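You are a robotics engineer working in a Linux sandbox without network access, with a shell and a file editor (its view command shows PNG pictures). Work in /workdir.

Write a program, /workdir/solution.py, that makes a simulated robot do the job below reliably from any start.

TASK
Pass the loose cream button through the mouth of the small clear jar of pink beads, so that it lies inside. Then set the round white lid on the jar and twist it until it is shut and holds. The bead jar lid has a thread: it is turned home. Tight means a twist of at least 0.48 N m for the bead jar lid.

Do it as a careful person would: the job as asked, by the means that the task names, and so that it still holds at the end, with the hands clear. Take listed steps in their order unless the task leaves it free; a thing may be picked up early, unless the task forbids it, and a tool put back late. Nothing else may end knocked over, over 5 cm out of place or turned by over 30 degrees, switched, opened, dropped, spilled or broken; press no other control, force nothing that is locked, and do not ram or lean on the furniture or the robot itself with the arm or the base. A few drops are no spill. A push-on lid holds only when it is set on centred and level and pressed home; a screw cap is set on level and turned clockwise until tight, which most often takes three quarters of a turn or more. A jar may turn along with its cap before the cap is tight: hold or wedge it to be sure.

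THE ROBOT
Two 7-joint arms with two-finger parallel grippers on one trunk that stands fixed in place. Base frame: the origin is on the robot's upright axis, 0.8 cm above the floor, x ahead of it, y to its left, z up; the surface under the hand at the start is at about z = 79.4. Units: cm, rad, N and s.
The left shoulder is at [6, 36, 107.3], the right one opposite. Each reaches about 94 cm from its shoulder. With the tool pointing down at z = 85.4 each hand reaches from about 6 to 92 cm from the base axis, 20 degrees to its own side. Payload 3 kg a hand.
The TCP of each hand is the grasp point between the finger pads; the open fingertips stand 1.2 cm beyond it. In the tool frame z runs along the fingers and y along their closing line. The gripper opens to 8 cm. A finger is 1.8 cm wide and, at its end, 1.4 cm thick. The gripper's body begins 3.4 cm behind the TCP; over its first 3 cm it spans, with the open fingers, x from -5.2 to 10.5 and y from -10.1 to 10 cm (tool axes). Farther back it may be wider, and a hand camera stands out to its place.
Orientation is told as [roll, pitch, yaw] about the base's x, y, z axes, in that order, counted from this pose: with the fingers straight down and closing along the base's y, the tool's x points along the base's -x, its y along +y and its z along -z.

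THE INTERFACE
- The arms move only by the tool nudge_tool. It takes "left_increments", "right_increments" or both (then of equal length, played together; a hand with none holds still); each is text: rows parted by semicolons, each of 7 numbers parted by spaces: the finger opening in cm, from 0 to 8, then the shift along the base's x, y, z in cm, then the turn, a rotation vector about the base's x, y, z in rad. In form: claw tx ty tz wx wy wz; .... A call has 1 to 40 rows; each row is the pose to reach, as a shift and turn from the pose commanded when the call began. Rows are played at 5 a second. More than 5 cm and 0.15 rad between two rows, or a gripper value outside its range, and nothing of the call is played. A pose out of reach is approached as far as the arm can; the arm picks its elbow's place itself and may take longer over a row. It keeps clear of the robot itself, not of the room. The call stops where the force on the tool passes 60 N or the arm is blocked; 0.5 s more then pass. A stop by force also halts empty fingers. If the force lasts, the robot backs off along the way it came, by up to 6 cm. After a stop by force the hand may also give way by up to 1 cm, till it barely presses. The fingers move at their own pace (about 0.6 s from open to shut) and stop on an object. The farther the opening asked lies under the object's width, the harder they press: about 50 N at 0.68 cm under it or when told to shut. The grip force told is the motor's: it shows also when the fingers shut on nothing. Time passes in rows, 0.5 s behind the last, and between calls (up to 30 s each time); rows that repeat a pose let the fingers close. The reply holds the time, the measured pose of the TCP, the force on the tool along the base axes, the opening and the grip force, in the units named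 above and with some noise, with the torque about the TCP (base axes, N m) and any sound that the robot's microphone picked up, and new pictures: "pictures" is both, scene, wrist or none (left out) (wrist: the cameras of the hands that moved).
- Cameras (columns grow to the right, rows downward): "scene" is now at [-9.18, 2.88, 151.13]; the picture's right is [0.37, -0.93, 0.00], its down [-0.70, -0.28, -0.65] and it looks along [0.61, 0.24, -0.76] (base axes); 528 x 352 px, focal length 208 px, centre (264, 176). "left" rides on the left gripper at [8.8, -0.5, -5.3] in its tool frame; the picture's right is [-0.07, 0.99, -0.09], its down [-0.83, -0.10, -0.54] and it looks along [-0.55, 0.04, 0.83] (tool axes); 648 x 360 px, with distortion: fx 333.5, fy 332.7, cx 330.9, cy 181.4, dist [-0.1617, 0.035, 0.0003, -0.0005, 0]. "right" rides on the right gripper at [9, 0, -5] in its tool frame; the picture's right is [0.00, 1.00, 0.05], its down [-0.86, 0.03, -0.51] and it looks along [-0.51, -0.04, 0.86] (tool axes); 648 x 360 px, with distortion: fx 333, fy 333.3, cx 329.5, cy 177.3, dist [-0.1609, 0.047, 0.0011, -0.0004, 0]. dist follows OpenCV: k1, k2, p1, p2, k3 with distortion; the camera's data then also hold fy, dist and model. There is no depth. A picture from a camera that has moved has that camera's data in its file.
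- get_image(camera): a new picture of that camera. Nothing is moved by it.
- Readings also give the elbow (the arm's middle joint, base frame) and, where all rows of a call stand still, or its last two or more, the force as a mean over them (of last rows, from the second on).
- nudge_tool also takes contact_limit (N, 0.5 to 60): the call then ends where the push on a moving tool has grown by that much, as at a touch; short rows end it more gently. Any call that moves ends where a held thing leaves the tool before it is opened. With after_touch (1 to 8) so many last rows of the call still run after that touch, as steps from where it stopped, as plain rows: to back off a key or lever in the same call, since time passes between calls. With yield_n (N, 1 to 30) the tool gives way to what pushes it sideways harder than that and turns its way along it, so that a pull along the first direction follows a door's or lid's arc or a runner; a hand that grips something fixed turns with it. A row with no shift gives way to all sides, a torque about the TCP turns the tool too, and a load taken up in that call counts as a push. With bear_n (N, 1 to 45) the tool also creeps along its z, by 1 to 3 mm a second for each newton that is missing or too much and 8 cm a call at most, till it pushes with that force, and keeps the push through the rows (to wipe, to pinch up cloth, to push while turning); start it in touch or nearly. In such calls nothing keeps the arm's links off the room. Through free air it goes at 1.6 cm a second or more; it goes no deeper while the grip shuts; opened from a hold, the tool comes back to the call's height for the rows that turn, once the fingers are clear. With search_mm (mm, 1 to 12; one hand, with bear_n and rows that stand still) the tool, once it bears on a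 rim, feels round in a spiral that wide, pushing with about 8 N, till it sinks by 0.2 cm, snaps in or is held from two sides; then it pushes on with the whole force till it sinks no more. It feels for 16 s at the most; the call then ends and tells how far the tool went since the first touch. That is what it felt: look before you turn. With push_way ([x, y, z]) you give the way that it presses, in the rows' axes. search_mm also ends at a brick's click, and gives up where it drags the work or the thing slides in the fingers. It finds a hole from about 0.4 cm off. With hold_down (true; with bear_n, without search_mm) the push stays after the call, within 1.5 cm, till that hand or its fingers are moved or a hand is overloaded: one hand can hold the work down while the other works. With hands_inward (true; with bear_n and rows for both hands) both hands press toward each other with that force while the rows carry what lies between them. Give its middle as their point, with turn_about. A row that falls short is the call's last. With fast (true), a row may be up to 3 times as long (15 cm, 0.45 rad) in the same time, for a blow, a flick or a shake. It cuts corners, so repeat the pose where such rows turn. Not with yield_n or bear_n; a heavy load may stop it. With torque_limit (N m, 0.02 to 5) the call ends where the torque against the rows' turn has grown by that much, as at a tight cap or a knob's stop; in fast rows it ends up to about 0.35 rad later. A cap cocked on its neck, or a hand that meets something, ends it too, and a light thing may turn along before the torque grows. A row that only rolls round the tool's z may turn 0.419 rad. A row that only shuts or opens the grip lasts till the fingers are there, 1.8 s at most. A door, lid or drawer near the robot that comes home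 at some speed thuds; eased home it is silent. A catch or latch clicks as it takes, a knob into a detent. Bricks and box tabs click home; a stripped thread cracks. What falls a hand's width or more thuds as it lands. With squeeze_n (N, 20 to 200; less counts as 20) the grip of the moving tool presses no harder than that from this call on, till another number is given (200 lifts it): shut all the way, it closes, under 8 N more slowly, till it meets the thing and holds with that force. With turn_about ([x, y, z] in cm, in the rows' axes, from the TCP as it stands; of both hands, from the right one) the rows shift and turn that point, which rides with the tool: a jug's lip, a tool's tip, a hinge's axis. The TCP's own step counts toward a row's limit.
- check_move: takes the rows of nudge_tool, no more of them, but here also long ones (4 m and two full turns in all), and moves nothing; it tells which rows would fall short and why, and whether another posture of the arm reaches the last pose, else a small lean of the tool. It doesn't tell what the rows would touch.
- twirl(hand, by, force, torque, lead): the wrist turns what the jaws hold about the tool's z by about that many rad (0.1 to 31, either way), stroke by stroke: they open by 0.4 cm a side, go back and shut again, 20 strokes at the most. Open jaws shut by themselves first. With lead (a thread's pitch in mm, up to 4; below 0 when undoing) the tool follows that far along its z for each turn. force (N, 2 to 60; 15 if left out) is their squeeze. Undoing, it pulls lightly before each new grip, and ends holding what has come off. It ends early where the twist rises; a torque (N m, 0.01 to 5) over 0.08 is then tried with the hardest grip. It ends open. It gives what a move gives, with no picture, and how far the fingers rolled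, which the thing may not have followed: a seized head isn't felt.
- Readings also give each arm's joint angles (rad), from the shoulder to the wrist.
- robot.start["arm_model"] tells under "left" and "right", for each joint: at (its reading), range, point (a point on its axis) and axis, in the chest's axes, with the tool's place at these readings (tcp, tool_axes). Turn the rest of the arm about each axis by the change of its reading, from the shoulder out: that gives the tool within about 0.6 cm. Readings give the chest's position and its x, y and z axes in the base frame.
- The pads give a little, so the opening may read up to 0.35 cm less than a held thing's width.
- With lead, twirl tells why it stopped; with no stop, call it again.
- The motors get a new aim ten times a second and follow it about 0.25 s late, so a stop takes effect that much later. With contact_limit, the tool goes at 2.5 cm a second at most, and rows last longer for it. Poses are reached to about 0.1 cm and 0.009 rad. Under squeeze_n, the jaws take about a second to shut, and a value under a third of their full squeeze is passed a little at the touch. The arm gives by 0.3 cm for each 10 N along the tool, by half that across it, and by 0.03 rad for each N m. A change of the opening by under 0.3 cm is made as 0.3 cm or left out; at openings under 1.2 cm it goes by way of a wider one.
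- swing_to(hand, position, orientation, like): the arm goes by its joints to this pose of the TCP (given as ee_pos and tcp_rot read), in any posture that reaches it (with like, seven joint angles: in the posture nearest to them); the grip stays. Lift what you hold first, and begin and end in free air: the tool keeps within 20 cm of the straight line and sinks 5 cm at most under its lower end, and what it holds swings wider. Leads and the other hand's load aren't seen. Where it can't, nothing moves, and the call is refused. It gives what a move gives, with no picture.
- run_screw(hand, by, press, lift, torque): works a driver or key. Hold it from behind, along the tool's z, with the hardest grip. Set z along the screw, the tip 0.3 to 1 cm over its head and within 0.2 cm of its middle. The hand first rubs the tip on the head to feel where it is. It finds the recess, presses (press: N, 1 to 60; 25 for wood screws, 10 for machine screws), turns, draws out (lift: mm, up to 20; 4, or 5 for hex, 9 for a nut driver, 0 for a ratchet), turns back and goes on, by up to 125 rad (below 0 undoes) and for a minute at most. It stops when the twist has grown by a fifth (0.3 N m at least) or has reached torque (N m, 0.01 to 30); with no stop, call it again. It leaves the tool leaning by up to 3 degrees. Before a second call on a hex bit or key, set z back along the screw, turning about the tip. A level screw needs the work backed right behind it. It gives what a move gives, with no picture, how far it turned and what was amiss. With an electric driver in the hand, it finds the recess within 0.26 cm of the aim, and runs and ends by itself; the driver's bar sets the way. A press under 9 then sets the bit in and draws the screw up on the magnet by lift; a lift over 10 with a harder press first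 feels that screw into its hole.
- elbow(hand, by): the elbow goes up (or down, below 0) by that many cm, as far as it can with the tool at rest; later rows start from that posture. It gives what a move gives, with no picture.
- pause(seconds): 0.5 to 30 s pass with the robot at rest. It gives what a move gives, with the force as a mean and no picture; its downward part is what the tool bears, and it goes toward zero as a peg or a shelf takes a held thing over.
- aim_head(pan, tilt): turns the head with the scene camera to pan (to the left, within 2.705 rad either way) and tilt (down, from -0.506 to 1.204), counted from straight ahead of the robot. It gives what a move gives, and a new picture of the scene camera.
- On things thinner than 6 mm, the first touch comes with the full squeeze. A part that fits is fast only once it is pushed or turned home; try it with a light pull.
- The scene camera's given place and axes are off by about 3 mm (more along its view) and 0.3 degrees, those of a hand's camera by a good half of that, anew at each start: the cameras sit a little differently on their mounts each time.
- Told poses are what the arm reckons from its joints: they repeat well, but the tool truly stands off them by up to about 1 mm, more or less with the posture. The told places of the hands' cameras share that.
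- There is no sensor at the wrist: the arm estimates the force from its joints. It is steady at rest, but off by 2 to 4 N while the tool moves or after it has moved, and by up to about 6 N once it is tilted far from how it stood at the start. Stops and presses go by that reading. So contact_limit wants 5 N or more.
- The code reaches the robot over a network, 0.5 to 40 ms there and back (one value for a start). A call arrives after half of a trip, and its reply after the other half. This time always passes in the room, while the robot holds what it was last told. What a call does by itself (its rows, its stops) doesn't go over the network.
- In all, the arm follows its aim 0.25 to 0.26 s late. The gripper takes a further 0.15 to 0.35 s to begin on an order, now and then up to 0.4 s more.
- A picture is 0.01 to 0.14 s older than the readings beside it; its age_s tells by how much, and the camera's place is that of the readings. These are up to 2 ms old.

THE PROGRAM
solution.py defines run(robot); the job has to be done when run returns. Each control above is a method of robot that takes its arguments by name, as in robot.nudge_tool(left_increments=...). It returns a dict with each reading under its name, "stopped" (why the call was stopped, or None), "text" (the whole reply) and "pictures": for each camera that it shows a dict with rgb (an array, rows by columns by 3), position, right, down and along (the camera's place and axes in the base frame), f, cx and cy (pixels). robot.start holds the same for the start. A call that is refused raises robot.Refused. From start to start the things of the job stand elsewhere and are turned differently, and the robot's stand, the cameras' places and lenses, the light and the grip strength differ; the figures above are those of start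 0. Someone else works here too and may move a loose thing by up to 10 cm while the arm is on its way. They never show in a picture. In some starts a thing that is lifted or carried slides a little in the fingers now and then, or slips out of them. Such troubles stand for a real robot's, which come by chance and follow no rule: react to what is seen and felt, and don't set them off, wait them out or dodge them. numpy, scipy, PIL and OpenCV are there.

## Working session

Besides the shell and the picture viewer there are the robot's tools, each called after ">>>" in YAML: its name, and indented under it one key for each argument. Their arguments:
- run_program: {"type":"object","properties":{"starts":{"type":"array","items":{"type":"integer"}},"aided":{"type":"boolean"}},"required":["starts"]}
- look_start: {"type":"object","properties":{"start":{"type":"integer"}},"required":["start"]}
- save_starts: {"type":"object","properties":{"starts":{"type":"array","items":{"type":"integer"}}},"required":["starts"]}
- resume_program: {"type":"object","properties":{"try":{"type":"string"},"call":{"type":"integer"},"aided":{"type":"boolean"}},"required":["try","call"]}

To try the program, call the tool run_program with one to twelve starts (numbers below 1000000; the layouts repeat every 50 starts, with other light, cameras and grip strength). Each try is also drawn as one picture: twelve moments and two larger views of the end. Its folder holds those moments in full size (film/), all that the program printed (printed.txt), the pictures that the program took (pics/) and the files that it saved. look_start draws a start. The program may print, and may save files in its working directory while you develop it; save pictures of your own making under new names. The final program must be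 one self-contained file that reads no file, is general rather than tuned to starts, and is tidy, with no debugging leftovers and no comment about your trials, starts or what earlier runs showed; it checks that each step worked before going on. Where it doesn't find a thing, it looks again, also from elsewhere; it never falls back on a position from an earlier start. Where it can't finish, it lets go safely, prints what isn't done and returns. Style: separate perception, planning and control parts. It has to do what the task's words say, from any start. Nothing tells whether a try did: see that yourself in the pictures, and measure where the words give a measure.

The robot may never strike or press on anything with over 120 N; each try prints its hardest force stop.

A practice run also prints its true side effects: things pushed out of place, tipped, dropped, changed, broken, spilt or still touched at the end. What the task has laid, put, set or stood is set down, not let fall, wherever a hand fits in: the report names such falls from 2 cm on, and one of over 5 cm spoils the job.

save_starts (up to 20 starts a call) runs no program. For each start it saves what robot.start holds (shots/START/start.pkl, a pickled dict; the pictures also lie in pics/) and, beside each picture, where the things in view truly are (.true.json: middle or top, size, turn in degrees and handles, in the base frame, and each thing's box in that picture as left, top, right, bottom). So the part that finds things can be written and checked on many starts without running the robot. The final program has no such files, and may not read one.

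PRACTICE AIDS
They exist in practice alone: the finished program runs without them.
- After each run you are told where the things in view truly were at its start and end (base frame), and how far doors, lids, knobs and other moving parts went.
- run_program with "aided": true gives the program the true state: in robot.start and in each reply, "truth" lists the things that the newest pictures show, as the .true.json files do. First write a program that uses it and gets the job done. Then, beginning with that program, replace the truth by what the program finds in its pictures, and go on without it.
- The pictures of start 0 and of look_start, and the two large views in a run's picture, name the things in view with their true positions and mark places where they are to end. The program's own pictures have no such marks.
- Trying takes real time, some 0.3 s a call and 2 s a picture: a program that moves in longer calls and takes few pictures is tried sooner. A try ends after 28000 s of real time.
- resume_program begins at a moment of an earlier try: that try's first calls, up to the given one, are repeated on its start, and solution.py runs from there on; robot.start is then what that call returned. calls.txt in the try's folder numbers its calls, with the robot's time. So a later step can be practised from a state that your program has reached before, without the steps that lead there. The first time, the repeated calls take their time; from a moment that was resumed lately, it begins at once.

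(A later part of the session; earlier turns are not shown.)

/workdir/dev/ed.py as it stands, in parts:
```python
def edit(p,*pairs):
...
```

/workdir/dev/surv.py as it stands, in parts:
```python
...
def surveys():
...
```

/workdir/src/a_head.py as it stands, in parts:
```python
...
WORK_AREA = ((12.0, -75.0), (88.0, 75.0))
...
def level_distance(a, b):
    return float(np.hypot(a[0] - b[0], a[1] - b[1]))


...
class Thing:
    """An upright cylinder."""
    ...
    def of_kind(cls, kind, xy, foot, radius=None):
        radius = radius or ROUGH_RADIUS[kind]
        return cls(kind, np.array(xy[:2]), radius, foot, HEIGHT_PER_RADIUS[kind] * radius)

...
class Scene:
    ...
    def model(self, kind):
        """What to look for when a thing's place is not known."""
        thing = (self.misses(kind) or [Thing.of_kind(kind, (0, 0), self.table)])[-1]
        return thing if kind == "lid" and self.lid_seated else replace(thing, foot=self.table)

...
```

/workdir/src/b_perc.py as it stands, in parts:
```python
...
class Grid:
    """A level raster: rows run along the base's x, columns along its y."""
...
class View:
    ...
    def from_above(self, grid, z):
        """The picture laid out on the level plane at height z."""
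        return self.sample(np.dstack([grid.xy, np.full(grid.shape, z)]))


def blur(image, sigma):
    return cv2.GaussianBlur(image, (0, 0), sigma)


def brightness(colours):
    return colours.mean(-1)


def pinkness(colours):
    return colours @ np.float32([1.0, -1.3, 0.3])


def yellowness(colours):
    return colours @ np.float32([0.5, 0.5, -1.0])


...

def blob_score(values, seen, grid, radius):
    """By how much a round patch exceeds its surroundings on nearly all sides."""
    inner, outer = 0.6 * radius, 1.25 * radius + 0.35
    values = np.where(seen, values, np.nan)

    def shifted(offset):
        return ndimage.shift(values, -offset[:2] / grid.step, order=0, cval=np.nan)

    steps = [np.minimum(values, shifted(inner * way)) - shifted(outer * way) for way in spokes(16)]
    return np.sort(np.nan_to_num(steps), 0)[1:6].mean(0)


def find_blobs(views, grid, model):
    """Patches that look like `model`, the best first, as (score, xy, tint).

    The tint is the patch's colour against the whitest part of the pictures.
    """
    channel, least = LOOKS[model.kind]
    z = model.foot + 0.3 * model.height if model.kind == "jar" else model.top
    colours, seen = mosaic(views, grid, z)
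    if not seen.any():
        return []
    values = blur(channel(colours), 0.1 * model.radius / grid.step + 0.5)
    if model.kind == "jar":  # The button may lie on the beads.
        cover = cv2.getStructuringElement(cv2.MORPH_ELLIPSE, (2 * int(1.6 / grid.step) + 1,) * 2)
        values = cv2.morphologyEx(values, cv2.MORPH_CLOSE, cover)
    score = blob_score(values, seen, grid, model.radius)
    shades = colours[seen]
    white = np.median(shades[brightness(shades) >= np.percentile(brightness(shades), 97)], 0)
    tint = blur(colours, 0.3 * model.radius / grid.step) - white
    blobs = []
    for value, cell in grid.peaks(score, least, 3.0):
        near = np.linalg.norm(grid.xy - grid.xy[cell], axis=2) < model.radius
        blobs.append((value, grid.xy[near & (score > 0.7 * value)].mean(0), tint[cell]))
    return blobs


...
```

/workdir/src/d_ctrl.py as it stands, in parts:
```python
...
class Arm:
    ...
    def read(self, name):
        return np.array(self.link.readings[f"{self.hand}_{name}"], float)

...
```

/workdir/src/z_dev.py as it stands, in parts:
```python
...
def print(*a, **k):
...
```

```bash
cd /workdir && sed -n '331,$p' src/d_ctrl.py; cat src/z_dev.py
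```

```text
            raise arm.dead_end(f"has no way to bring the {thing.kind} to the jar")
        print("   grasp", arm.hand, round(_, 2), round(grasp.yaw, 2), grasp.lean)  # DEV
        hover = grasp.shifted(1.8 * UP)
        self.travel(arm, hover)
        arm.settle_on(hover)
        if not shows_in_place(arm.look(), thing, 0.8):
            raise Setback(f"the {thing.kind} is no longer under the fingers")
        return grasp

    def pick_up(self, arm, thing, force):
        """Grip a thing where the fingers are; give the middle of its underside in the tool frame."""
        place = arm.pose

        def put_back():
            arm.set_fingers(0.0)
            if arm.holding:
                self.travel(arm, place.shifted(2.0 * UP))
                arm.lower(place)
            else:
                thing.xy, thing.foot = arm.pose.position[:2], self.scene.table
            arm.ease_open()

        self.way_back[arm] = put_back
        arm.grip(thing, force)
        thing.resize((arm.gap + PAD_GIVE) / 2)
        return (at(thing.xy, thing.foot) - arm.pose.position) @ arm.axes * (1, 0, 1)

    def release_jar(self, arm):
        """Let go of the jar or of its lid; if it clings to a pad, set it back and rub it off."""
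        for rub in (0.0, 0.4, 0.6, 0.8):
            if rub:
                arm.set_fingers(0.0, squeeze_n=20)
            arm.ease_open()
            if rub:
                place = arm.pose
                arm.move(place.shifted(rub * heading(place.yaw)))
                arm.move(place)
            before, gap = arm.look(), arm.gap
            arm.set_fingers(gap + 1.2)
            if not has_shifted(before, arm.look(), self.scene.lid, arm.axes[:, 1] * (arm.gap - gap) / 2):
                return
            print("   !! clings")  # DEV

    def release_lid(self, arm):
        if arm.holding:
            self.release_jar(arm)
        arm.end_press()

    # ---- The button ---------------------------------------------------------

    def put_button_in(self):
        scene = self.scene
        if self.button_taken and self.sees_button_inside():
            return
        self.survey("jar", "lid", "button")
        button, jar = scene.button, scene.jar
        arm = self.carrier_for(button)
        self.locate(arm, jar)
        grasp = self.reach_for(arm, button)
        if not arm.lower(grasp.shifted(-1.2 * UP)):
            raise Setback("the fingers do not meet the table")
        if not self.button_taken:
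            scene.shift_level(arm.pose.fingertip_height - scene.table)
        arm.rise(0.08)
        held = self.pick_up(arm, button, 20)
        self.button_taken = True

        self.locate(arm, jar)
        arm.check_grip(button)
        yaw = free_yaw(arm.build, arm.pose.yaw, scene)
        on_rim = Pose.placing((held[0], 0.0, FINGERTIP), at(jar.xy, jar.top), yaw)
        self.travel(arm, on_rim.shifted(1.5 * UP))
        arm.settle_on(on_rim.shifted(1.5 * UP))
        if not (shows_in_place(arm.look(), jar, 1.5) and arm.lower(on_rim.shifted(-1.3 * UP), force=5.0)):
            raise Setback("the jar's mouth is not under the fingers")
        jar.height = arm.pose.fingertip_height - jar.foot
        arm.rise(0.3)
        del self.way_back[arm]
        arm.set_fingers(arm.gap + 0.6)
        button.xy = jar.xy
        dev_check("rim", jar, scene.table)  # DEV
        if not self.sees_button_inside():
            raise Setback("the button does not show in the jar")

    def sees_button_inside(self):
        self.survey("jar")
        scene, arm = self.scene, self.arm_at(self.scene.jar)
        self.locate(arm, scene.jar)
        inside = shows_button_inside(arm.look(), scene.jar, scene.button or scene.model("button"))
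        if inside:
            scene.button = None
        return inside

    def arm_at(self, thing):
        """The arm that is at work near a thing, unless the other one reaches it much better."""
        def effort(arm):
            return arm.dead_ends, arm.build.strain(thing.xy) + (level_distance(arm.pose.position, thing.xy) > 12.0)

        arm = min(self.arms, key=effort)
        self.rest_arms(but=arm)
        return arm

    # ---- The lid ------------------------------------------------------------

    def seat_lid(self):
        scene = self.scene
        self.survey("jar", "lid")
        lid, jar = scene.lid, scene.jar
        arm = self.carrier_for(lid)
        grasp = self.reach_for(arm, lid)
        if arm.lower(grasp) and arm.pose.position[2] > grasp.position[2] + 0.35:
            raise Setback("the fingers have come down on the lid")
        held = self.pick_up(arm, lid, 40)
        jar.radius = lid.radius

        self.locate(arm, jar)
        jar.xy = jar.xy + dev_offset()  # DEV
        self.lower_onto_neck(arm, held)
        lid.xy, lid.foot = arm.pose.to_base(held)[:2], arm.pose.to_base(held)[2]
        self.way_back[arm] = lambda: self.release_lid(arm)
        self.let_go()
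        self.feel_lid_top(arm)
        if lid.foot > jar.top - NECK_DEPTH / 2:
            raise Setback("the lid lies on the rim, not round the neck")
        jar.xy, scene.lid_seated, self.seat_height = lid.xy, True, lid.foot

    def lower_onto_neck(self, arm, held):
        """Set the lid down on the jar; if it stops on the rim, feel round till it sinks over the neck."""
        jar = self.scene.jar
        on_rim = Pose.placing(held, at(jar.xy, jar.top), free_yaw(arm.build, arm.pose.yaw, self.scene))
        self.travel(arm, on_rim.shifted(1.2 * UP))
        arm.check_grip(self.scene.lid)
        if not shows_in_place(arm.look(), jar, 1.5):
            raise Setback("the jar is no longer under the lid")
        arm.settle_on(on_rim.shifted(1.2 * UP))
        if not arm.lower(on_rim.shifted(-2 * NECK_DEPTH * UP)):
            raise Setback("the lid does not meet the jar")
        print("   touch", np.round(arm.pose.position - on_rim.position, 2))  # DEV
        if arm.pose.position[2] > on_rim.position[2] - NECK_DEPTH / 2:
            arm.feel_round()
            print("   felt round", np.round(arm.pose.position - on_rim.position, 2), self.link.readings["stopped"])  # DEV

    def feel_lid_top(self, arm):
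        """Measure the lid's height by a light press of the fingertips on its middle."""
        lid = self.scene.lid
        above = Pose(at(lid.xy, lid.top + FINGERTIP + 1.2), arm.pose.yaw)
        arm.move(arm.pose.at_height(above.position[2]), above)
        arm.set_fingers(1.5)
        if not arm.lower(above.shifted(-3.0 * UP)):
            self.scene.lose(lid)
            raise Setback("the lid is not on the jar")
        lid.foot = arm.pose.fingertip_height - lid.height
        print("   lid below rim", round(self.scene.jar.top - lid.foot, 2))  # DEV
        arm.rise(1.0)

    def locate_closed_jar(self):
        """Find the jar anew, by its lid; give the arm that has looked."""
        self.survey("lid")
        arm = self.arm_at(self.scene.lid)
        self.locate(arm, self.scene.lid)
        self.scene.jar.xy = self.scene.lid.xy
        return arm

    def turn_lid_home(self):
        """Turn the lid down its thread from above, bearing on it so that the jar stands still."""
        arm, lid = self.locate_closed_jar(), self.scene.lid
        first, last = turning_arc(arm.build, self.scene)
        if first - last < 0.3:
            raise arm.dead_end("has no room to turn the lid")
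        while self.turned < TURN_HOME - 0.01:
            stroke = min(first - last, TURN_HOME / 2, TURN_HOME - self.turned)
            arm.set_fingers(lid.opening)
            self.travel(arm, Pose(at(lid.xy, lid.top - LID_GRIP_DEPTH + FINGERTIP), first))
            self.way_back[arm] = lambda: self.release_lid(arm)
            arm.grip(lid, 40)
            before = arm.pose
            self.turned += stroke
            arm.move(replace(before, yaw=before.yaw - stroke), bear_n=15)
            lid.foot += arm.pose.position[2] - before.position[2]
            print("   stroke", np.round(arm.pose.position - before.position, 2), arm.read("contact_force"))  # DEV
            self.let_go()
        self.feel_lid_top(arm)
        if lid.foot > self.seat_height - 0.12:
            self.turned = 0.0
            raise Setback("the thread has not drawn the lid down")

    def tighten_lid(self):
        """Hold the jar with one hand and twist the lid tight with the other."""
        self.locate_closed_jar()
        self.rest_arms()
        jar, lid = self.scene.jar, self.scene.lid
        holder, hold, twister, twist = self.plan_tightening()
        self.come_beside(holder, hold.poses(jar.xy)[0])
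        if not shows_in_place(holder.look(), lid, 1.0):
            raise Setback("the jar is no longer before the fingers")
        self.close_in(holder, *hold.poses(jar.xy), release=lambda: self.release_jar(holder))
        holder.grip(jar, 200)
        beside, wound_up = twist.poses(jar.xy, TWIST_STROKE / 2)
        self.come_beside(twister, beside)
        self.close_in(twister, beside, wound_up, release=twister.ease_open)
        twists = [self.twist_stroke(holder, twister)]
        # The jar may slip round in the holding fingers for a while before it holds.
        while len(twists) < 16 and twists[-1] < TWIST_AIM and np.sum(np.array(twists) > TWIST_ENOUGH) < 2:
            twister.ease_open()
            twister.set_fingers(lid.opening)
            twister.move_gently(wound_up)
            twists.append(self.twist_stroke(holder, twister))
        if max(twists) < TWIST_ENOUGH:
            raise Setback("the lid does not get tight")
        self.let_go()
        if not shows_in_place(holder.look(), lid, 1.5):
            raise Setback("the jar does not stand where it was let go")
        print(f"The lid is tightened with {max(twists):.2f} N m.")

    def plan_tightening(self):
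        options = [(merit, holder, hold, twister, twist)
                   for holder, twister in (self.arms, self.arms[::-1])
                   for merit, hold, twist in tightening_grasps(holder.build, twister.build, self.scene)]
        axis = self.scene.jar.xy
        for _, holder, hold, twister, twist in sorted(options, key=lambda option: -option[0]):
            ways = ((holder, hold.poses(axis)),
                    (twister, twist.poses(axis, TWIST_STROKE / 2) + twist.poses(axis, -TWIST_STROKE / 2)[1:]))
            if all(arm.can_follow(self.route(arm, poses[0]) + poses[1:]) for arm, poses in ways):
                print("   plan", round(_, 2), holder.hand, np.round([*vars(hold).values(), *vars(twist).values()], 2))  # DEV
                return holder, hold, twister, twist
        raise Setback("the hands cannot both get at the jar")

    def come_beside(self, arm, beside):
        arm.set_fingers(WIDE_OPEN)
        self.travel(arm, beside)

    def close_in(self, arm, beside, grasp, release):
        def back_off():
            if arm.holding:
                release()
            arm.set_fingers(WIDE_OPEN)
            arm.move(beside)

        self.way_back[arm] = back_off
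        arm.move_gently(grasp)
        arm.settle_on(grasp)

    def twist_stroke(self, holder, twister):
        """Turn the lid on in small steps; give the greatest twist that both hands have felt."""
        axis = self.scene.jar.xy
        idle = [arm.twist_about(axis) for arm in (holder, twister)]
        twister.grip(self.scene.lid, 200)
        turned, twist, most = 0.0, 0.0, 0.0
        while turned < TWIST_STROKE and twist < TWIST_AIM:
            step = 0.03 if twist < 0.3 else 0.012
            twister.turn_about(axis, -step)
            turned += step
            felt = [idle[0] - holder.twist_about(axis), twister.twist_about(axis) - idle[1]]
            print("%.2f/%.2f" % tuple(felt), end=" ")  # DEV
            twist = min(felt)
            most = max(most, twist)
        print(holder.gap, twister.gap, holder.read("grasp_force"), holder.read("contact_force"))  # DEV
        return most


def run(robot):
    Job(robot).run()


DEV_TRUTH = {}
DEV_NAMES = {'lid': 'bead jar lid', 'button': 'button', 'jar': 'bead jar'}
DEV_REC = []
DEV_N = [0]
np.set_printoptions(precision=2, suppress=True, linewidth=200, legacy='1.25')


import builtins
def print(*a, **k):
    if 'file' in k:
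        return builtins.print(*a, **k)
    with open('dev.txt', 'a') as f:
        builtins.print(*a, **k, file=f)
    if isinstance(a[0], str) and (a[0][0].isalpha() or a[0].startswith('   !!')):
        builtins.print(*a, **k)


def dev_reply(control, arguments, reply):
    t = reply.get('truth')
    if t:
        t = t if isinstance(t, list) else t['things']
        for x in t:
            if 'centre' in x and x['name'] in DEV_NAMES.values():
                DEV_TRUTH[x['name']] = x
    extra = [x for x in reply['text'].split('\n') if any(w in x for w in ('sound', 'heard', 'thud', 'crack', 'click', 'left the', 'slid'))]
    if extra:
        print('   !!', reply.get('clock'), extra)
    hand = arguments.get('hand') or arguments.get('camera') or ('left' if 'left_increments' in arguments else 'right')
    rows = arguments.get(hand + '_increments', '').split(';')
    DEV_N[0] += 1
    if control not in ('pause', 'get_image'):
        with open('log.txt', 'a') as f:
            print(DEV_N[0], reply.get('clock'), control[:5], hand[0], len(rows), np.array(rows[-1].split(), float), {k: v for k, v in arguments.items() if k in ('contact_limit', 'bear_n', 'squeeze_n', 'search_mm')} or '', '->',
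                  *[np.array(reply.get(f'{hand}_{k}')) for k in ('ee_pos', 'tcp_rot', 'contact_force', 'finger_gap', 'joint angles')], (reply['stopped'] or '')[:130],
                  [DEV_TRUTH[n]['centre'] for n in DEV_NAMES.values() if n in DEV_TRUTH],
                  [x[:300] for x in reply['text'].split('\n') if not x.startswith(('left_', 'right_', 'clock', 'chest', 'head', 'left joints', 'right joints', 'stopped', 'truth', 'every row'))] or '', file=f)
    if control == 'check_move' and 'every row is in reach' not in reply['text']:
        print('   check:', reply['text'][:160].replace('\n', ' '))


def dev_check(tag, thing, extra=None):
    t = DEV_TRUTH.get(DEV_NAMES[thing.kind])
    if t:
        print('  ', tag, thing.kind, 'err', thing.xy - t['centre'][:2], 'dia', round(2 * thing.radius, 2), t['size'], 'z', round(thing.foot, 2), round(thing.top, 2), t['foot_top_z'], extra)
    else:
        print('  ', tag, thing.kind, thing.xy, 'dia', round(2 * thing.radius, 2), 'z', round(thing.foot, 2), round(thing.top, 2), extra)


DEV_MODES = {}
DEV_COUNT = {}


def dev_event(name):
    """The fault to inject at this event, if any."""
    DEV_COUNT[name] = DEV_COUNT.get(name, 0) + 1
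    if 'bead jar' not in DEV_TRUTH:
        return None
    c = DEV_TRUTH['bead jar']['centre']
    for xy, mode in DEV_MODES.items():
        if level_distance(xy, c) < 0.9 and (name, DEV_COUNT[name]) in mode:
            print('   !! inject', name, DEV_COUNT[name])
            return mode[name, DEV_COUNT[name]]


def dev_offset():
    return np.array(dev_event('offset') or (0.0, 0.0))


def dev_faults():
    locate, play = Job.locate, Arm.play
    def new_locate(self, arm, thing):
        locate(self, arm, thing)
        shift = dev_event('locate ' + thing.kind)
        if shift:
            thing.xy = thing.xy + shift
    def new_play(self, poses, **options):
        r = play(self, poses, **options)
        if self.holding and dev_event('carry lid' if self.gap > 4 else 'carry button'):
            self.link.call('nudge_tool', **{self.hand + '_increments': '; '.join([f'{self.gap + 0.5} 0 0 0 0 0 0'] * 3)})
            self.link.call('nudge_tool', **{self.hand + '_increments': '; '.join(['0 0 0 0 0 0 0'] * 3)})
            return 'injected: the held thing left the tool'
        return r
    Job.locate, Arm.play = new_locate, new_play


def dev_wrap():
    import pickle, copy
    g = globals()
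    init = View.__init__
    def new_init(self, picture, tcp, tool_axes, gap):
        init(self, picture, tcp, tool_axes, gap)
        self.raw = (picture, tcp, tool_axes, gap)
    View.__init__ = new_init
    depth = [0]
    def wrap(name):
        f = g[name]
        def w(view, *a, **k):
            args = copy.deepcopy(a)
            depth[0] += 1
            try:
                r = f(view, *a, **k)
            finally:
                depth[0] -= 1
            if not depth[0]:
                DEV_REC.append(dict(f=name, raw=[v.raw for v in view] if isinstance(view, list) else view.raw, args=args, result=copy.deepcopy(r), truth=dict(DEV_TRUTH)))
            return r
        g[name] = w
    for name in list(g):
        if name.startswith(('find_near', 'find_anywhere', 'fit_outline', 'shows_')):
            wrap(name)
    run0 = g['run']
    def run(robot):
        try:
            run0(robot)
        finally:
            for r in DEV_REC:
                r['args'] = [vars(a) if isinstance(a, Thing) else () if isinstance(a, list) else a for a in r['args']]
            pickle.dump(DEV_REC, open('rec.pkl', 'wb'))
    g['run'] = run


dev_wrap()
dev_faults()
```

```bash
cd /workdir && cat dev/surv.py dev/t6.py dev/t7.py dev/rec.py dev/ed.py dev/t5.py; ls runs | tail -30; nproc; free -g
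```

```text
# all survey view sets: (name, views, table, truth)
def surveys():
    g={}; exec(open('dev/ld.py').read(),g)
    for n,rec in g['data']():
        V=[r['view'] for r in rec[:8]];T=rec[7]['truth']
        for v in V: v.__class__=View
        yield n,V,T['bead jar']['foot_top_z'][0]+0.3,T
    for r in recs('*'):
        if r['f']=='find_anywhere' and r['thing'].kind=='jar':
            yield r['name'],view(r),r['thing'].foot,r['truth']
exec(open('dev/rec.py').read()); exec(open('dev/surv.py').read())
for n,V,z,T in surveys():
    c=T['bead jar']['centre']; o=n+' '
    for s,xy,tint in find_blobs(V,Grid(*WORK_AREA,0.2),Thing.of_kind('jar',(0,0),z))[:8]:
        true=level_distance(xy,c)<2
        if true or (0.05<pinkness(tint)<0.6 and yellowness(tint)<.3 and s>0.06): o+=f"{'*' if true else ''}[{xy[0]:.0f},{xy[1]:.0f} s{s:.2f} p{pinkness(tint):.2f} y{yellowness(tint):.2f} b{brightness(tint):.2f}] "
    print(o)
exec(open('dev/rec.py').read())
ims=[]
for r in list(recs('026_start50'))[:3]:
    V=view(r); z=r['thing'].foot; c=r['truth']['bead jar']['centre']; o=r['name']+' %.1f '%z
    for s,xy,tint in find_blobs(V,Grid(*WORK_AREA,0.2),Thing.of_kind('jar',(0,0),z))[:8]:
        true=level_distance(xy,c)<2
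        o+=f"{'*' if true else ''}[{xy[0]:.0f},{xy[1]:.0f} s{s:.2f} p{pinkness(tint):.2f} y{yellowness(tint):.2f} b{brightness(tint):.2f}] "
    print(o)
    col,seen=mosaic(V,Grid(*WORK_AREA,0.2),z+2); ims.append(show(col)[::-1,::-1])
cv2.imwrite('dev/a.png',np.vstack(ims[:2]))
import glob,pickle,sys,time
exec(open('src/a_head.py').read()); exec('\n'.join(l for l in open('src/b_perc.py').read().split('\n') if not l.endswith('# DEV')))
sys.path.insert(0,'dev'); from mont import mont
np.set_printoptions(precision=2,suppress=True,linewidth=200,legacy='1.25')
NM={'lid':'bead jar lid','button':'button','jar':'bead jar'}
def recs(pat):
    for f in sorted(glob.glob(f'runs/{pat}/rec.pkl')):
        n=f.split('/')[1]
        if n<'011': continue
        for i,r in enumerate(pickle.load(open(f,'rb'))):
            r['args']=[Thing(**a) if isinstance(a,dict) else a for a in r['args']]
            r['name']=n.replace('_start','s')+':%d'%i; r['thing']=r['args'][0]
            yield r
def view(r): return [View(*x) for x in r['raw']] if isinstance(r['raw'],list) else View(*r['raw'])
def show(l): return (255*np.clip((np.exp(l)-8)/255,0,1)**0.6)[...,::-1].astype(np.uint8)
def label(im,t):
    im=np.ascontiguousarray(im); cv2.putText(im,t,(3,12),0,0.4,(0,255,0),1); return im
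def edit(p,*pairs):
    p='/workdir/src/'+p+'.py'; s=open(p).read()
    for pr in pairs:
        if len(pr)==2:
            assert s.count(pr[0])==1,(s.count(pr[0]),pr[0]); s=s.replace(*pr)
        else:
            a=s.index(pr[0]); b=s.index(pr[1],a+1) if pr[1] else len(s); s=s[:a]+pr[2]+s[b:]
    open(p,'w').write(s)
exec(open('dev/rec.py').read())
pat=sys.argv[1]; kinds=sys.argv[2].split(',')
for r in recs(pat):
    t=r['thing']
    if t.kind not in kinds or r['f'] not in('find_near','find_anywhere'): continue
    xy=globals()[r['f']](view(r),*r['args'])
    c=r['truth'].get(NM[t.kind],{}).get('centre',t.xy)[:2]
    print(r['name'],r['f'][5:],t.kind,'was',None if r['result'] is None else r['result']-c,'now',None if xy is None else xy-c)
017_start4
018_start1
019_start1
020_start1
021_start2
021_start3
021_start4
021_start6
022_start1
022_start13
022_start14
022_start17
022_start30
022_start53
023_start103
023_start14
023_start19
023_start20
023_start25
023_start27
023_start33
023_start7
024_start14
025_start4
026_start11
026_start12
026_start5
026_start50
026_start8
026_start9
2
               total        used        free      shared  buff/cache   available
Mem:               3           0           3           0           0           3
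Swap:              0           0           0
```

```bash
cd /workdir && cat dev/ld.py && timeout 500 python dev/t7.py && python - <<'E'
exec(open('dev/rec.py').read()); exec(open('dev/surv.py').read())
print([n for n,V,z,T in surveys()])
E
```

```text
import glob,pickle,sys,time
exec(open('src/a_head.py').read()); exec(open('src/b_perc.py').read())
sys.path.insert(0,'dev'); from mont import mont
np.set_printoptions(precision=2,suppress=True,linewidth=200)
def data():
    for f in sorted(glob.glob('runs/009_*/rec.pkl')+glob.glob('runs/010_*/rec.pkl')):
        rec=pickle.load(open(f,'rb'))
        for r in rec: r['view']=View(r['pic'],*r['pose'],r['gap'])
        yield f.split('/')[1][4:],rec
def show(l): return (255*np.clip((np.exp(l)-8)/255,0,1)**0.6)[...,::-1].astype(np.uint8)
026s50:0 79.7 [76,-60 s0.47 p1.07 y0.38 b-0.85] [74,-54 s0.23 p0.81 y0.35 b-0.86] 
026s50:1 79.7 [74,-54 s0.32 p0.81 y0.33 b-0.86] 
026s50:2 79.7 [76,-50 s0.16 p0.87 y0.43 b-0.80] 
['start13', 'start2', 'start4', 'start7', 'start1', 'start17', 'start18', 'start3', 'start30', 'start5', 'start6', 'start9', '011s0:0', '011s0:27', '011s0:39', '011s0:51', '011s0:62', '012s0:0', '013s1:0', '013s2:0', '013s3:0', '013s30:0', '013s4:0', '013s6:0', '021s2:0', '021s3:0', '021s4:0', '021s6:0', '022s1:0', '022s13:0', '022s14:0', '022s17:0', '022s30:0', '022s53:0', '023s103:0', '023s103:13', '023s103:24', '023s14:0', '023s19:0', '023s20:0', '023s25:0', '023s27:0', '023s33:0', '023s7:0', '026s11:0', '026s12:0', '026s5:0', '026s50:0', '026s50:1', '026s50:2', '026s50:3', '026s50:4', '026s50:5', '026s50:6', '026s50:7', '026s8:0', '026s9:0']
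```

View /workdir/dev/a.png

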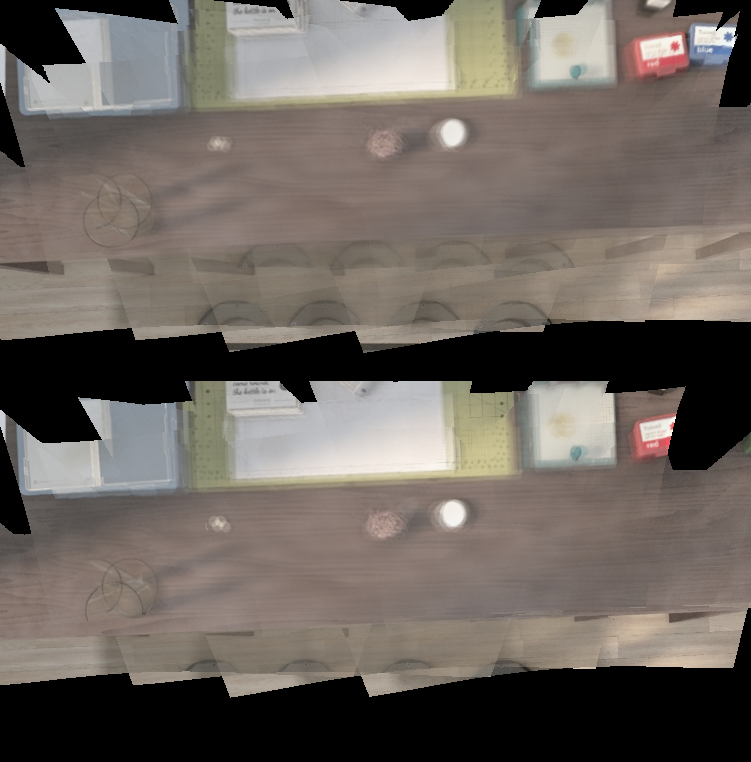

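```bash
cd /workdir && cat > dev/t9.py <<'E'
exec(open('dev/rec.py').read()); exec(open('dev/surv.py').read())
def speckle(colours, step):
    grey = blur(brightness(colours), 0.15/step)
    dx, dy = np.gradient(grey, step)
    xx, xy, yy = (blur(a, 0.45/step) for a in (dx*dx, dx*dy, dy*dy))
    least = (xx+yy)/2 - np.hypot((xx-yy)/2, xy)
    return np.sqrt(np.maximum(least,0))
ims=[];done=set()
for n,V,z,T in surveys():
    k=n.split(':')[0]
    if k in done: continue
    done.add(k)
    c=np.array(T['bead jar']['centre'][:2]); g=Grid(*WORK_AREA,0.2)
    tot=np.zeros(g.shape);cnt=np.zeros(g.shape)
    for v in V:
        col,seen=v.from_above(g,z+2.0)
        seen=ndimage.binary_erosion(seen,iterations=4)
        tot+=speckle(col,0.2)*seen;cnt+=seen
    s=tot/np.maximum(cnt,1)
    d=np.linalg.norm(g.xy-c,axis=2)
    print(n,'in',np.percentile(s[d<1.6],[5,50,95]).round(3).tolist(),'ring',np.percentile(s[(d>3.5)&(d<4)],[5,50,95]).round(3).tolist(),'far',np.percentile(s[(d>5)&(d<8)],[50]).round(3).tolist())
    if k in('026s50','start13','022s17','023s103'): ims.append(np.clip(s/0.12*255,0,255).astype(np.uint8)[::-1,::-1][:290])
cv2.imwrite('dev/a.png',np.vstack([np.hstack(ims[:2]),np.hstack(ims[2:])]))
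E
python dev/t9.py
```

```text
start13 in [0.339, 0.379, 0.408] ring [0.136, 0.19, 0.338] far [0.057]
start2 in [0.368, 0.408, 0.476] ring [0.104, 0.16, 0.259] far [0.051]
start4 in [0.461, 0.522, 0.591] ring [0.103, 0.157, 0.242] far [0.063]
start7 in [0.302, 0.353, 0.402] ring [0.111, 0.145, 0.19] far [0.076]
start1 in [0.271, 0.294, 0.34] ring [0.101, 0.166, 0.378] far [0.074]
start17 in [0.37, 0.422, 0.46] ring [0.08, 0.147, 0.241] far [0.052]
start18 in [0.275, 0.326, 0.373] ring [0.045, 0.094, 0.125] far [0.044]
start3 in [0.355, 0.474, 0.531] ring [0.056, 0.116, 0.2] far [0.034]
start30 in [0.289, 0.315, 0.344] ring [0.097, 0.154, 0.224] far [0.059]
start5 in [0.309, 0.324, 0.364] ring [0.071, 0.137, 0.199] far [0.043]
start6 in [0.376, 0.404, 0.447] ring [0.087, 0.151, 0.284] far [0.048]
start9 in [0.251, 0.29, 0.336] ring [0.051, 0.087, 0.125] far [0.036]
011s0:0 in [0.295, 0.357, 0.415] ring [0.085, 0.132, 0.238] far [0.049]
012s0:0 in [0.283, 0.358, 0.414] ring [0.084, 0.131, 0.236] far [0.05]
013s1:0 in [0.295, 0.338, 0.373] ring [0.092, 0.162, 0.346] far [0.073]
013s2:0 in [0.313, 0.36, 0.416] ring [0.093, 0.162, 0.332] far [0.05]
013s3:0 in [0.429, 0.549, 0.632] ring [0.054, 0.114, 0.208] far [0.033]
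013s30:0 in [0.253, 0.279, 0.322] ring [0.102, 0.162, 0.26] far [0.057]
013s4:0 in [0.454, 0.528, 0.58] ring [0.1, 0.156, 0.282] far [0.06]
013s6:0 in [0.4, 0.434, 0.478] ring [0.074, 0.168, 0.266] far [0.048]
021s2:0 in [0.327, 0.403, 0.454] ring [0.092, 0.155, 0.329] far [0.049]
021s3:0 in [0.453, 0.559, 0.694] ring [0.061, 0.117, 0.206] far [0.035]
021s4:0 in [0.465, 0.531, 0.593] ring [0.104, 0.161, 0.282] far [0.062]
021s6:0 in [0.381, 0.429, 0.474] ring [0.076, 0.17, 0.267] far [0.047]
022s1:0 in [0.276, 0.312, 0.337] ring [0.092, 0.161, 0.361] far [0.074]
022s13:0 in [0.314, 0.347, 0.369] ring [0.138, 0.2, 0.337] far [0.057]
022s14:0 in [0.288, 0.333, 0.387] ring [0.069, 0.126, 0.191] far [0.048]
022s17:0 in [0.429, 0.472, 0.505] ring [0.083, 0.142, 0.232] far [0.053]
022s30:0 in [0.287, 0.307, 0.369] ring [0.101, 0.159, 0.223] far [0.059]
022s53:0 in [0.446, 0.519, 0.543] ring [0.073, 0.134, 0.231] far [0.049]
023s103:0 in [0.397, 0.511, 0.578] ring [0.061, 0.112, 0.174] far [0.041]
023s14:0 in [0.286, 0.327, 0.395] ring [0.071, 0.124, 0.191] far [0.049]
023s19:0 in [0.357, 0.385, 0.459] ring [0.085, 0.132, 0.22] far [0.056]
023s20:0 in [0.229, 0.314, 0.355] ring [0.059, 0.096, 0.125] far [0.052]
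023s25:0 in [0.264, 0.303, 0.359] ring [0.061, 0.098, 0.123] far [0.057]
023s27:0 in [0.279, 0.312, 0.343] ring [0.076, 0.152, 0.226] far [0.05]
023s33:0 in [0.264, 0.289, 0.331] ring [0.109, 0.18, 0.26] far [0.059]
023s7:0 in [0.309, 0.355, 0.406] ring [0.109, 0.147, 0.192] far [0.075]
026s11:0 in [0.288, 0.318, 0.367] ring [0.067, 0.104, 0.162] far [0.052]
026s12:0 in [0.275, 0.323, 0.352] ring [0.04, 0.092, 0.141] far [0.037]
026s5:0 in [0.346, 0.368, 0.428] ring [0.066, 0.139, 0.2] far [0.043]
026s50:0 in [0.326, 0.382, 0.425] ring [0.092, 0.153, 0.24] far [0.056]
026s8:0 in [0.424, 0.474, 0.507] ring [0.075, 0.138, 0.239] far [0.048]
026s9:0 in [0.284, 0.33, 0.389] ring [0.049, 0.082, 0.111] far [0.036]
```

View /workdir/dev/a.png

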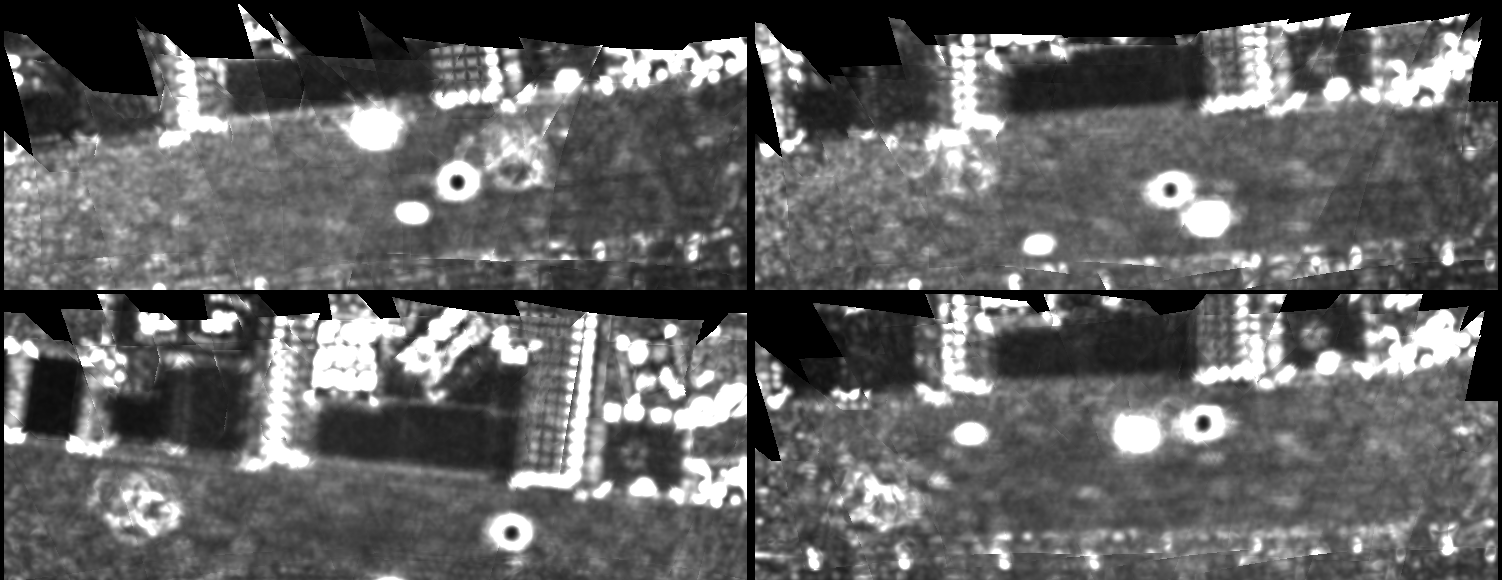

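```bash
cd /workdir && cp -r src src_bak_026 && python - <<'E'
exec(open('/workdir/dev/ed.py').read())
edit('b_perc',
('def blob_score(', '''def speckle(views, grid, z):
    """How much the brightness varies in every direction at the scale of a bead, from 0 to 0.5."""
    total, count = np.zeros(grid.shape), np.zeros(grid.shape)
    for view in views:
        colours, seen = view.from_above(grid, z)
        seen = ndimage.binary_erosion(seen, iterations=int(0.4 / grid.step))
        dx, dy = np.gradient(blur(brightness(colours), 0.15 / grid.step), grid.step)
        weight = seen / (dx * dx + dy * dy + 0.1)  # Strong edges count no more than weak ones.
        xx, xy, yy = (blur(weight * part, 0.35 / grid.step) for part in (dx * dx, dx * dy, dy * dy))
        total += (xx + yy) / 2 - np.hypot((xx - yy) / 2, xy)
        count += blur(seen.astype(float), 0.35 / grid.step)
    return total / np.maximum(count, 0.1)


def blob_score('''),
('''    if model.kind == "jar":  # The button may lie on the beads.
        cover = cv2.getStructuringElement(cv2.MORPH_ELLIPSE, (2 * int(1.6 / grid.step) + 1,) * 2)
        values = cv2.morphologyEx(values, cv2.MORPH_CLOSE, cover)
''','''    if model.kind == "jar":  # The table may be as pink as the beads, and the button may lie on them.
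        cover = cv2.getStructuringElement(cv2.MORPH_ELLIPSE, (2 * int(1.6 / grid.step) + 1,) * 2)
        values = cv2.morphologyEx(values + speckle(views, grid, z), cv2.MORPH_CLOSE, cover)
'''))
E
cat > dev/t6.py <<'E'
exec(open('dev/rec.py').read()); exec(open('dev/surv.py').read())
done=set()
for n,V,z,T in surveys():
    k=n.split(':')[0]
    if k in done: continue
    done.add(k)
    c=T['bead jar']['centre']; o=n+' '
    for s,xy,tint in find_blobs(V,Grid(*WORK_AREA,0.2),Thing.of_kind('jar',(0,0),z))[:12]:
        true=level_distance(xy,c)<2
        w='*' if true else 'B' if level_distance(xy,T['button']['centre'])<2 else 'L' if level_distance(xy,T['bead jar lid']['centre'])<3 else ''
        if true or (0.03<pinkness(tint)<0.6 and yellowness(tint)<.3 and s>0.06): o+=f"{w}[{xy[0]:.0f},{xy[1]:.0f} s{s:.2f} p{pinkness(tint):.2f} y{yellowness(tint):.2f} b{brightness(tint):.2f}"+(f" e{level_distance(xy,c):.1f}" if true else '')+"] "
    print(o)
E
python dev/t6.py
```

```text
start13 *[62,0 s0.24 p0.22 y0.06 b-0.69 e0.2] 
start2 *[67,6 s0.23 p0.19 y0.05 b-0.74 e0.4] 
start4 *[42,-18 s0.34 p0.22 y0.04 b-0.58 e0.2] 
start7 *[61,16 s0.26 p0.22 y0.10 b-0.73 e0.3] [84,-59 s0.11 p0.23 y-0.14 b-1.04] [65,-55 s0.07 p0.41 y0.22 b-1.30] 
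start1 *[62,-9 s0.27 p0.22 y0.10 b-0.78 e0.3] [79,-59 s0.12 p0.20 y-0.14 b-1.04] [77,-68 s0.08 p0.10 y0.25 b-0.99] 
start17 *[44,-16 s0.40 p0.33 y0.07 b-0.58 e0.1] 
start18 *[49,17 s0.37 p0.31 y-0.00 b-0.79 e0.4] 
start3 *[27,-3 s0.36 p0.28 y0.03 b-0.83 e0.1] [76,-53 s0.09 p0.21 y0.11 b-0.44] [64,-66 s0.06 p0.04 y0.03 b-1.68] [65,-71 s0.06 p0.26 y-0.20 b-1.21] 
start30 *[65,27 s0.21 p0.17 y0.05 b-0.55 e0.0] 
start5 *[47,-10 s0.23 p0.19 y0.06 b-0.75 e0.1] [55,-59 s0.13 p0.40 y0.19 b-1.32] [77,-67 s0.07 p0.26 y-0.17 b-1.31] 
start6 *[52,-0 s0.31 p0.21 y0.05 b-0.57 e0.1] 
start9 *[54,1 s0.34 p0.25 y0.10 b-0.63 e0.1] [73,-48 s0.23 p0.58 y0.22 b-0.80] [85,-51 s0.06 p0.16 y-0.10 b-0.84] 
011s0:0 [74,-55 s0.33 p0.58 y0.21 b-1.01] *[60,-2 s0.32 p0.21 y0.10 b-0.68 e0.4] [79,-51 s0.06 p0.25 y0.19 b-1.46] 
012s0:0 [74,-55 s0.32 p0.57 y0.21 b-1.00] *[60,-2 s0.30 p0.21 y0.10 b-0.69 e0.5] 
013s1:0 *[62,-9 s0.27 p0.21 y0.10 b-0.84 e0.3] [79,-59 s0.13 p0.20 y-0.14 b-0.99] [77,-68 s0.06 p0.11 y0.26 b-1.00] 
013s2:0 *[67,6 s0.24 p0.21 y0.06 b-0.69 e0.6] 
013s3:0 *[27,-3 s0.37 p0.26 y0.03 b-0.90 e0.1] [76,-53 s0.09 p0.23 y0.12 b-0.46] [52,-65 s0.08 p0.42 y0.17 b-1.42] [63,-66 s0.06 p0.04 y0.04 b-1.77] 
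013s30:0 *[65,26 s0.20 p0.18 y0.06 b-0.47 e0.1] 
013s4:0 *[42,-18 s0.31 p0.21 y0.07 b-0.62 e0.2] 
013s6:0 *[52,-0 s0.32 p0.20 y0.05 b-0.65 e0.2] 
021s2:0 *[67,6 s0.24 p0.19 y0.06 b-0.76 e0.5] 
021s3:0 *[27,-2 s0.37 p0.27 y0.03 b-0.94 e0.1] [76,-53 s0.10 p0.23 y0.12 b-0.48] [52,-65 s0.09 p0.43 y0.17 b-1.40] [64,-66 s0.06 p0.05 y0.04 b-1.70] 
021s4:0 *[42,-18 s0.31 p0.21 y0.07 b-0.60 e0.3] 
021s6:0 *[52,-0 s0.32 p0.19 y0.05 b-0.63 e0.2] 
022s1:0 *[62,-9 s0.26 p0.21 y0.09 b-0.82 e0.3] [80,-59 s0.13 p0.20 y-0.13 b-1.10] [77,-68 s0.07 p0.11 y0.26 b-1.01] 
022s13:0 *[62,0 s0.23 p0.24 y0.06 b-0.60 e0.2] 
022s14:0 [76,-52 s0.28 p0.57 y0.20 b-1.51] *[61,18 s0.26 p0.21 y0.05 b-0.78 e0.4] 
022s17:0 *[44,-16 s0.39 p0.31 y0.07 b-0.67 e0.1] 
022s30:0 *[65,26 s0.21 p0.16 y0.05 b-0.54 e0.1] 
022s53:0 *[27,-3 s0.34 p0.25 y0.07 b-1.03 e0.1] 
023s103:0 *[27,-2 s0.32 p0.20 y0.07 b-1.04 e0.3] [65,-71 s0.13 p0.17 y-0.11 b-1.03] [52,-64 s0.09 p0.40 y0.19 b-1.34] [75,-53 s0.07 p0.24 y0.15 b-0.40] [63,-65 s0.06 p0.04 y0.03 b-1.58] 
023s14:0 [76,-52 s0.31 p0.57 y0.20 b-1.53] *[61,18 s0.25 p0.21 y0.05 b-0.76 e0.4] 
023s19:0 *[49,-15 s0.31 p0.28 y0.10 b-0.62 e0.3] [74,-55 s0.11 p0.48 y0.22 b-1.31] 
023s20:0 *[60,16 s0.26 p0.21 y0.06 b-0.80 e0.1] 
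023s25:0 *[53,2 s0.33 p0.26 y0.06 b-0.69 e0.2] [78,-62 s0.15 p0.25 y-0.15 b-1.10] 
023s27:0 *[54,-6 s0.24 p0.23 y0.10 b-0.66 e0.4] [79,-71 s0.08 p0.38 y-0.28 b-1.14] 
023s33:0 *[60,18 s0.23 p0.24 y0.05 b-0.55 e0.5] 
023s7:0 *[61,15 s0.25 p0.22 y0.10 b-0.73 e0.2] [84,-59 s0.11 p0.23 y-0.14 b-1.05] [65,-54 s0.07 p0.39 y0.21 b-1.25] 
026s11:0 *[53,7 s0.29 p0.24 y0.07 b-0.84 e0.3] 
026s12:0 *[49,11 s0.40 p0.32 y0.04 b-0.78 e0.2] 
026s5:0 *[47,-10 s0.24 p0.17 y0.05 b-0.83 e0.1] [55,-59 s0.13 p0.42 y0.19 b-1.31] [77,-67 s0.09 p0.25 y-0.17 b-1.26] 
026s50:0 *[59,-2 s0.19 p0.17 y0.13 b-0.67 e0.2] 
026s8:0 *[42,-5 s0.41 p0.32 y0.05 b-0.67 e0.2] [81,-52 s0.07 p0.03 y0.11 b-1.80] 
026s9:0 *[54,1 s0.34 p0.24 y0.09 b-0.69 e0.0] [72,-48 s0.23 p0.58 y0.22 b-0.82] [85,-51 s0.07 p0.15 y-0.10 b-0.76] 
```

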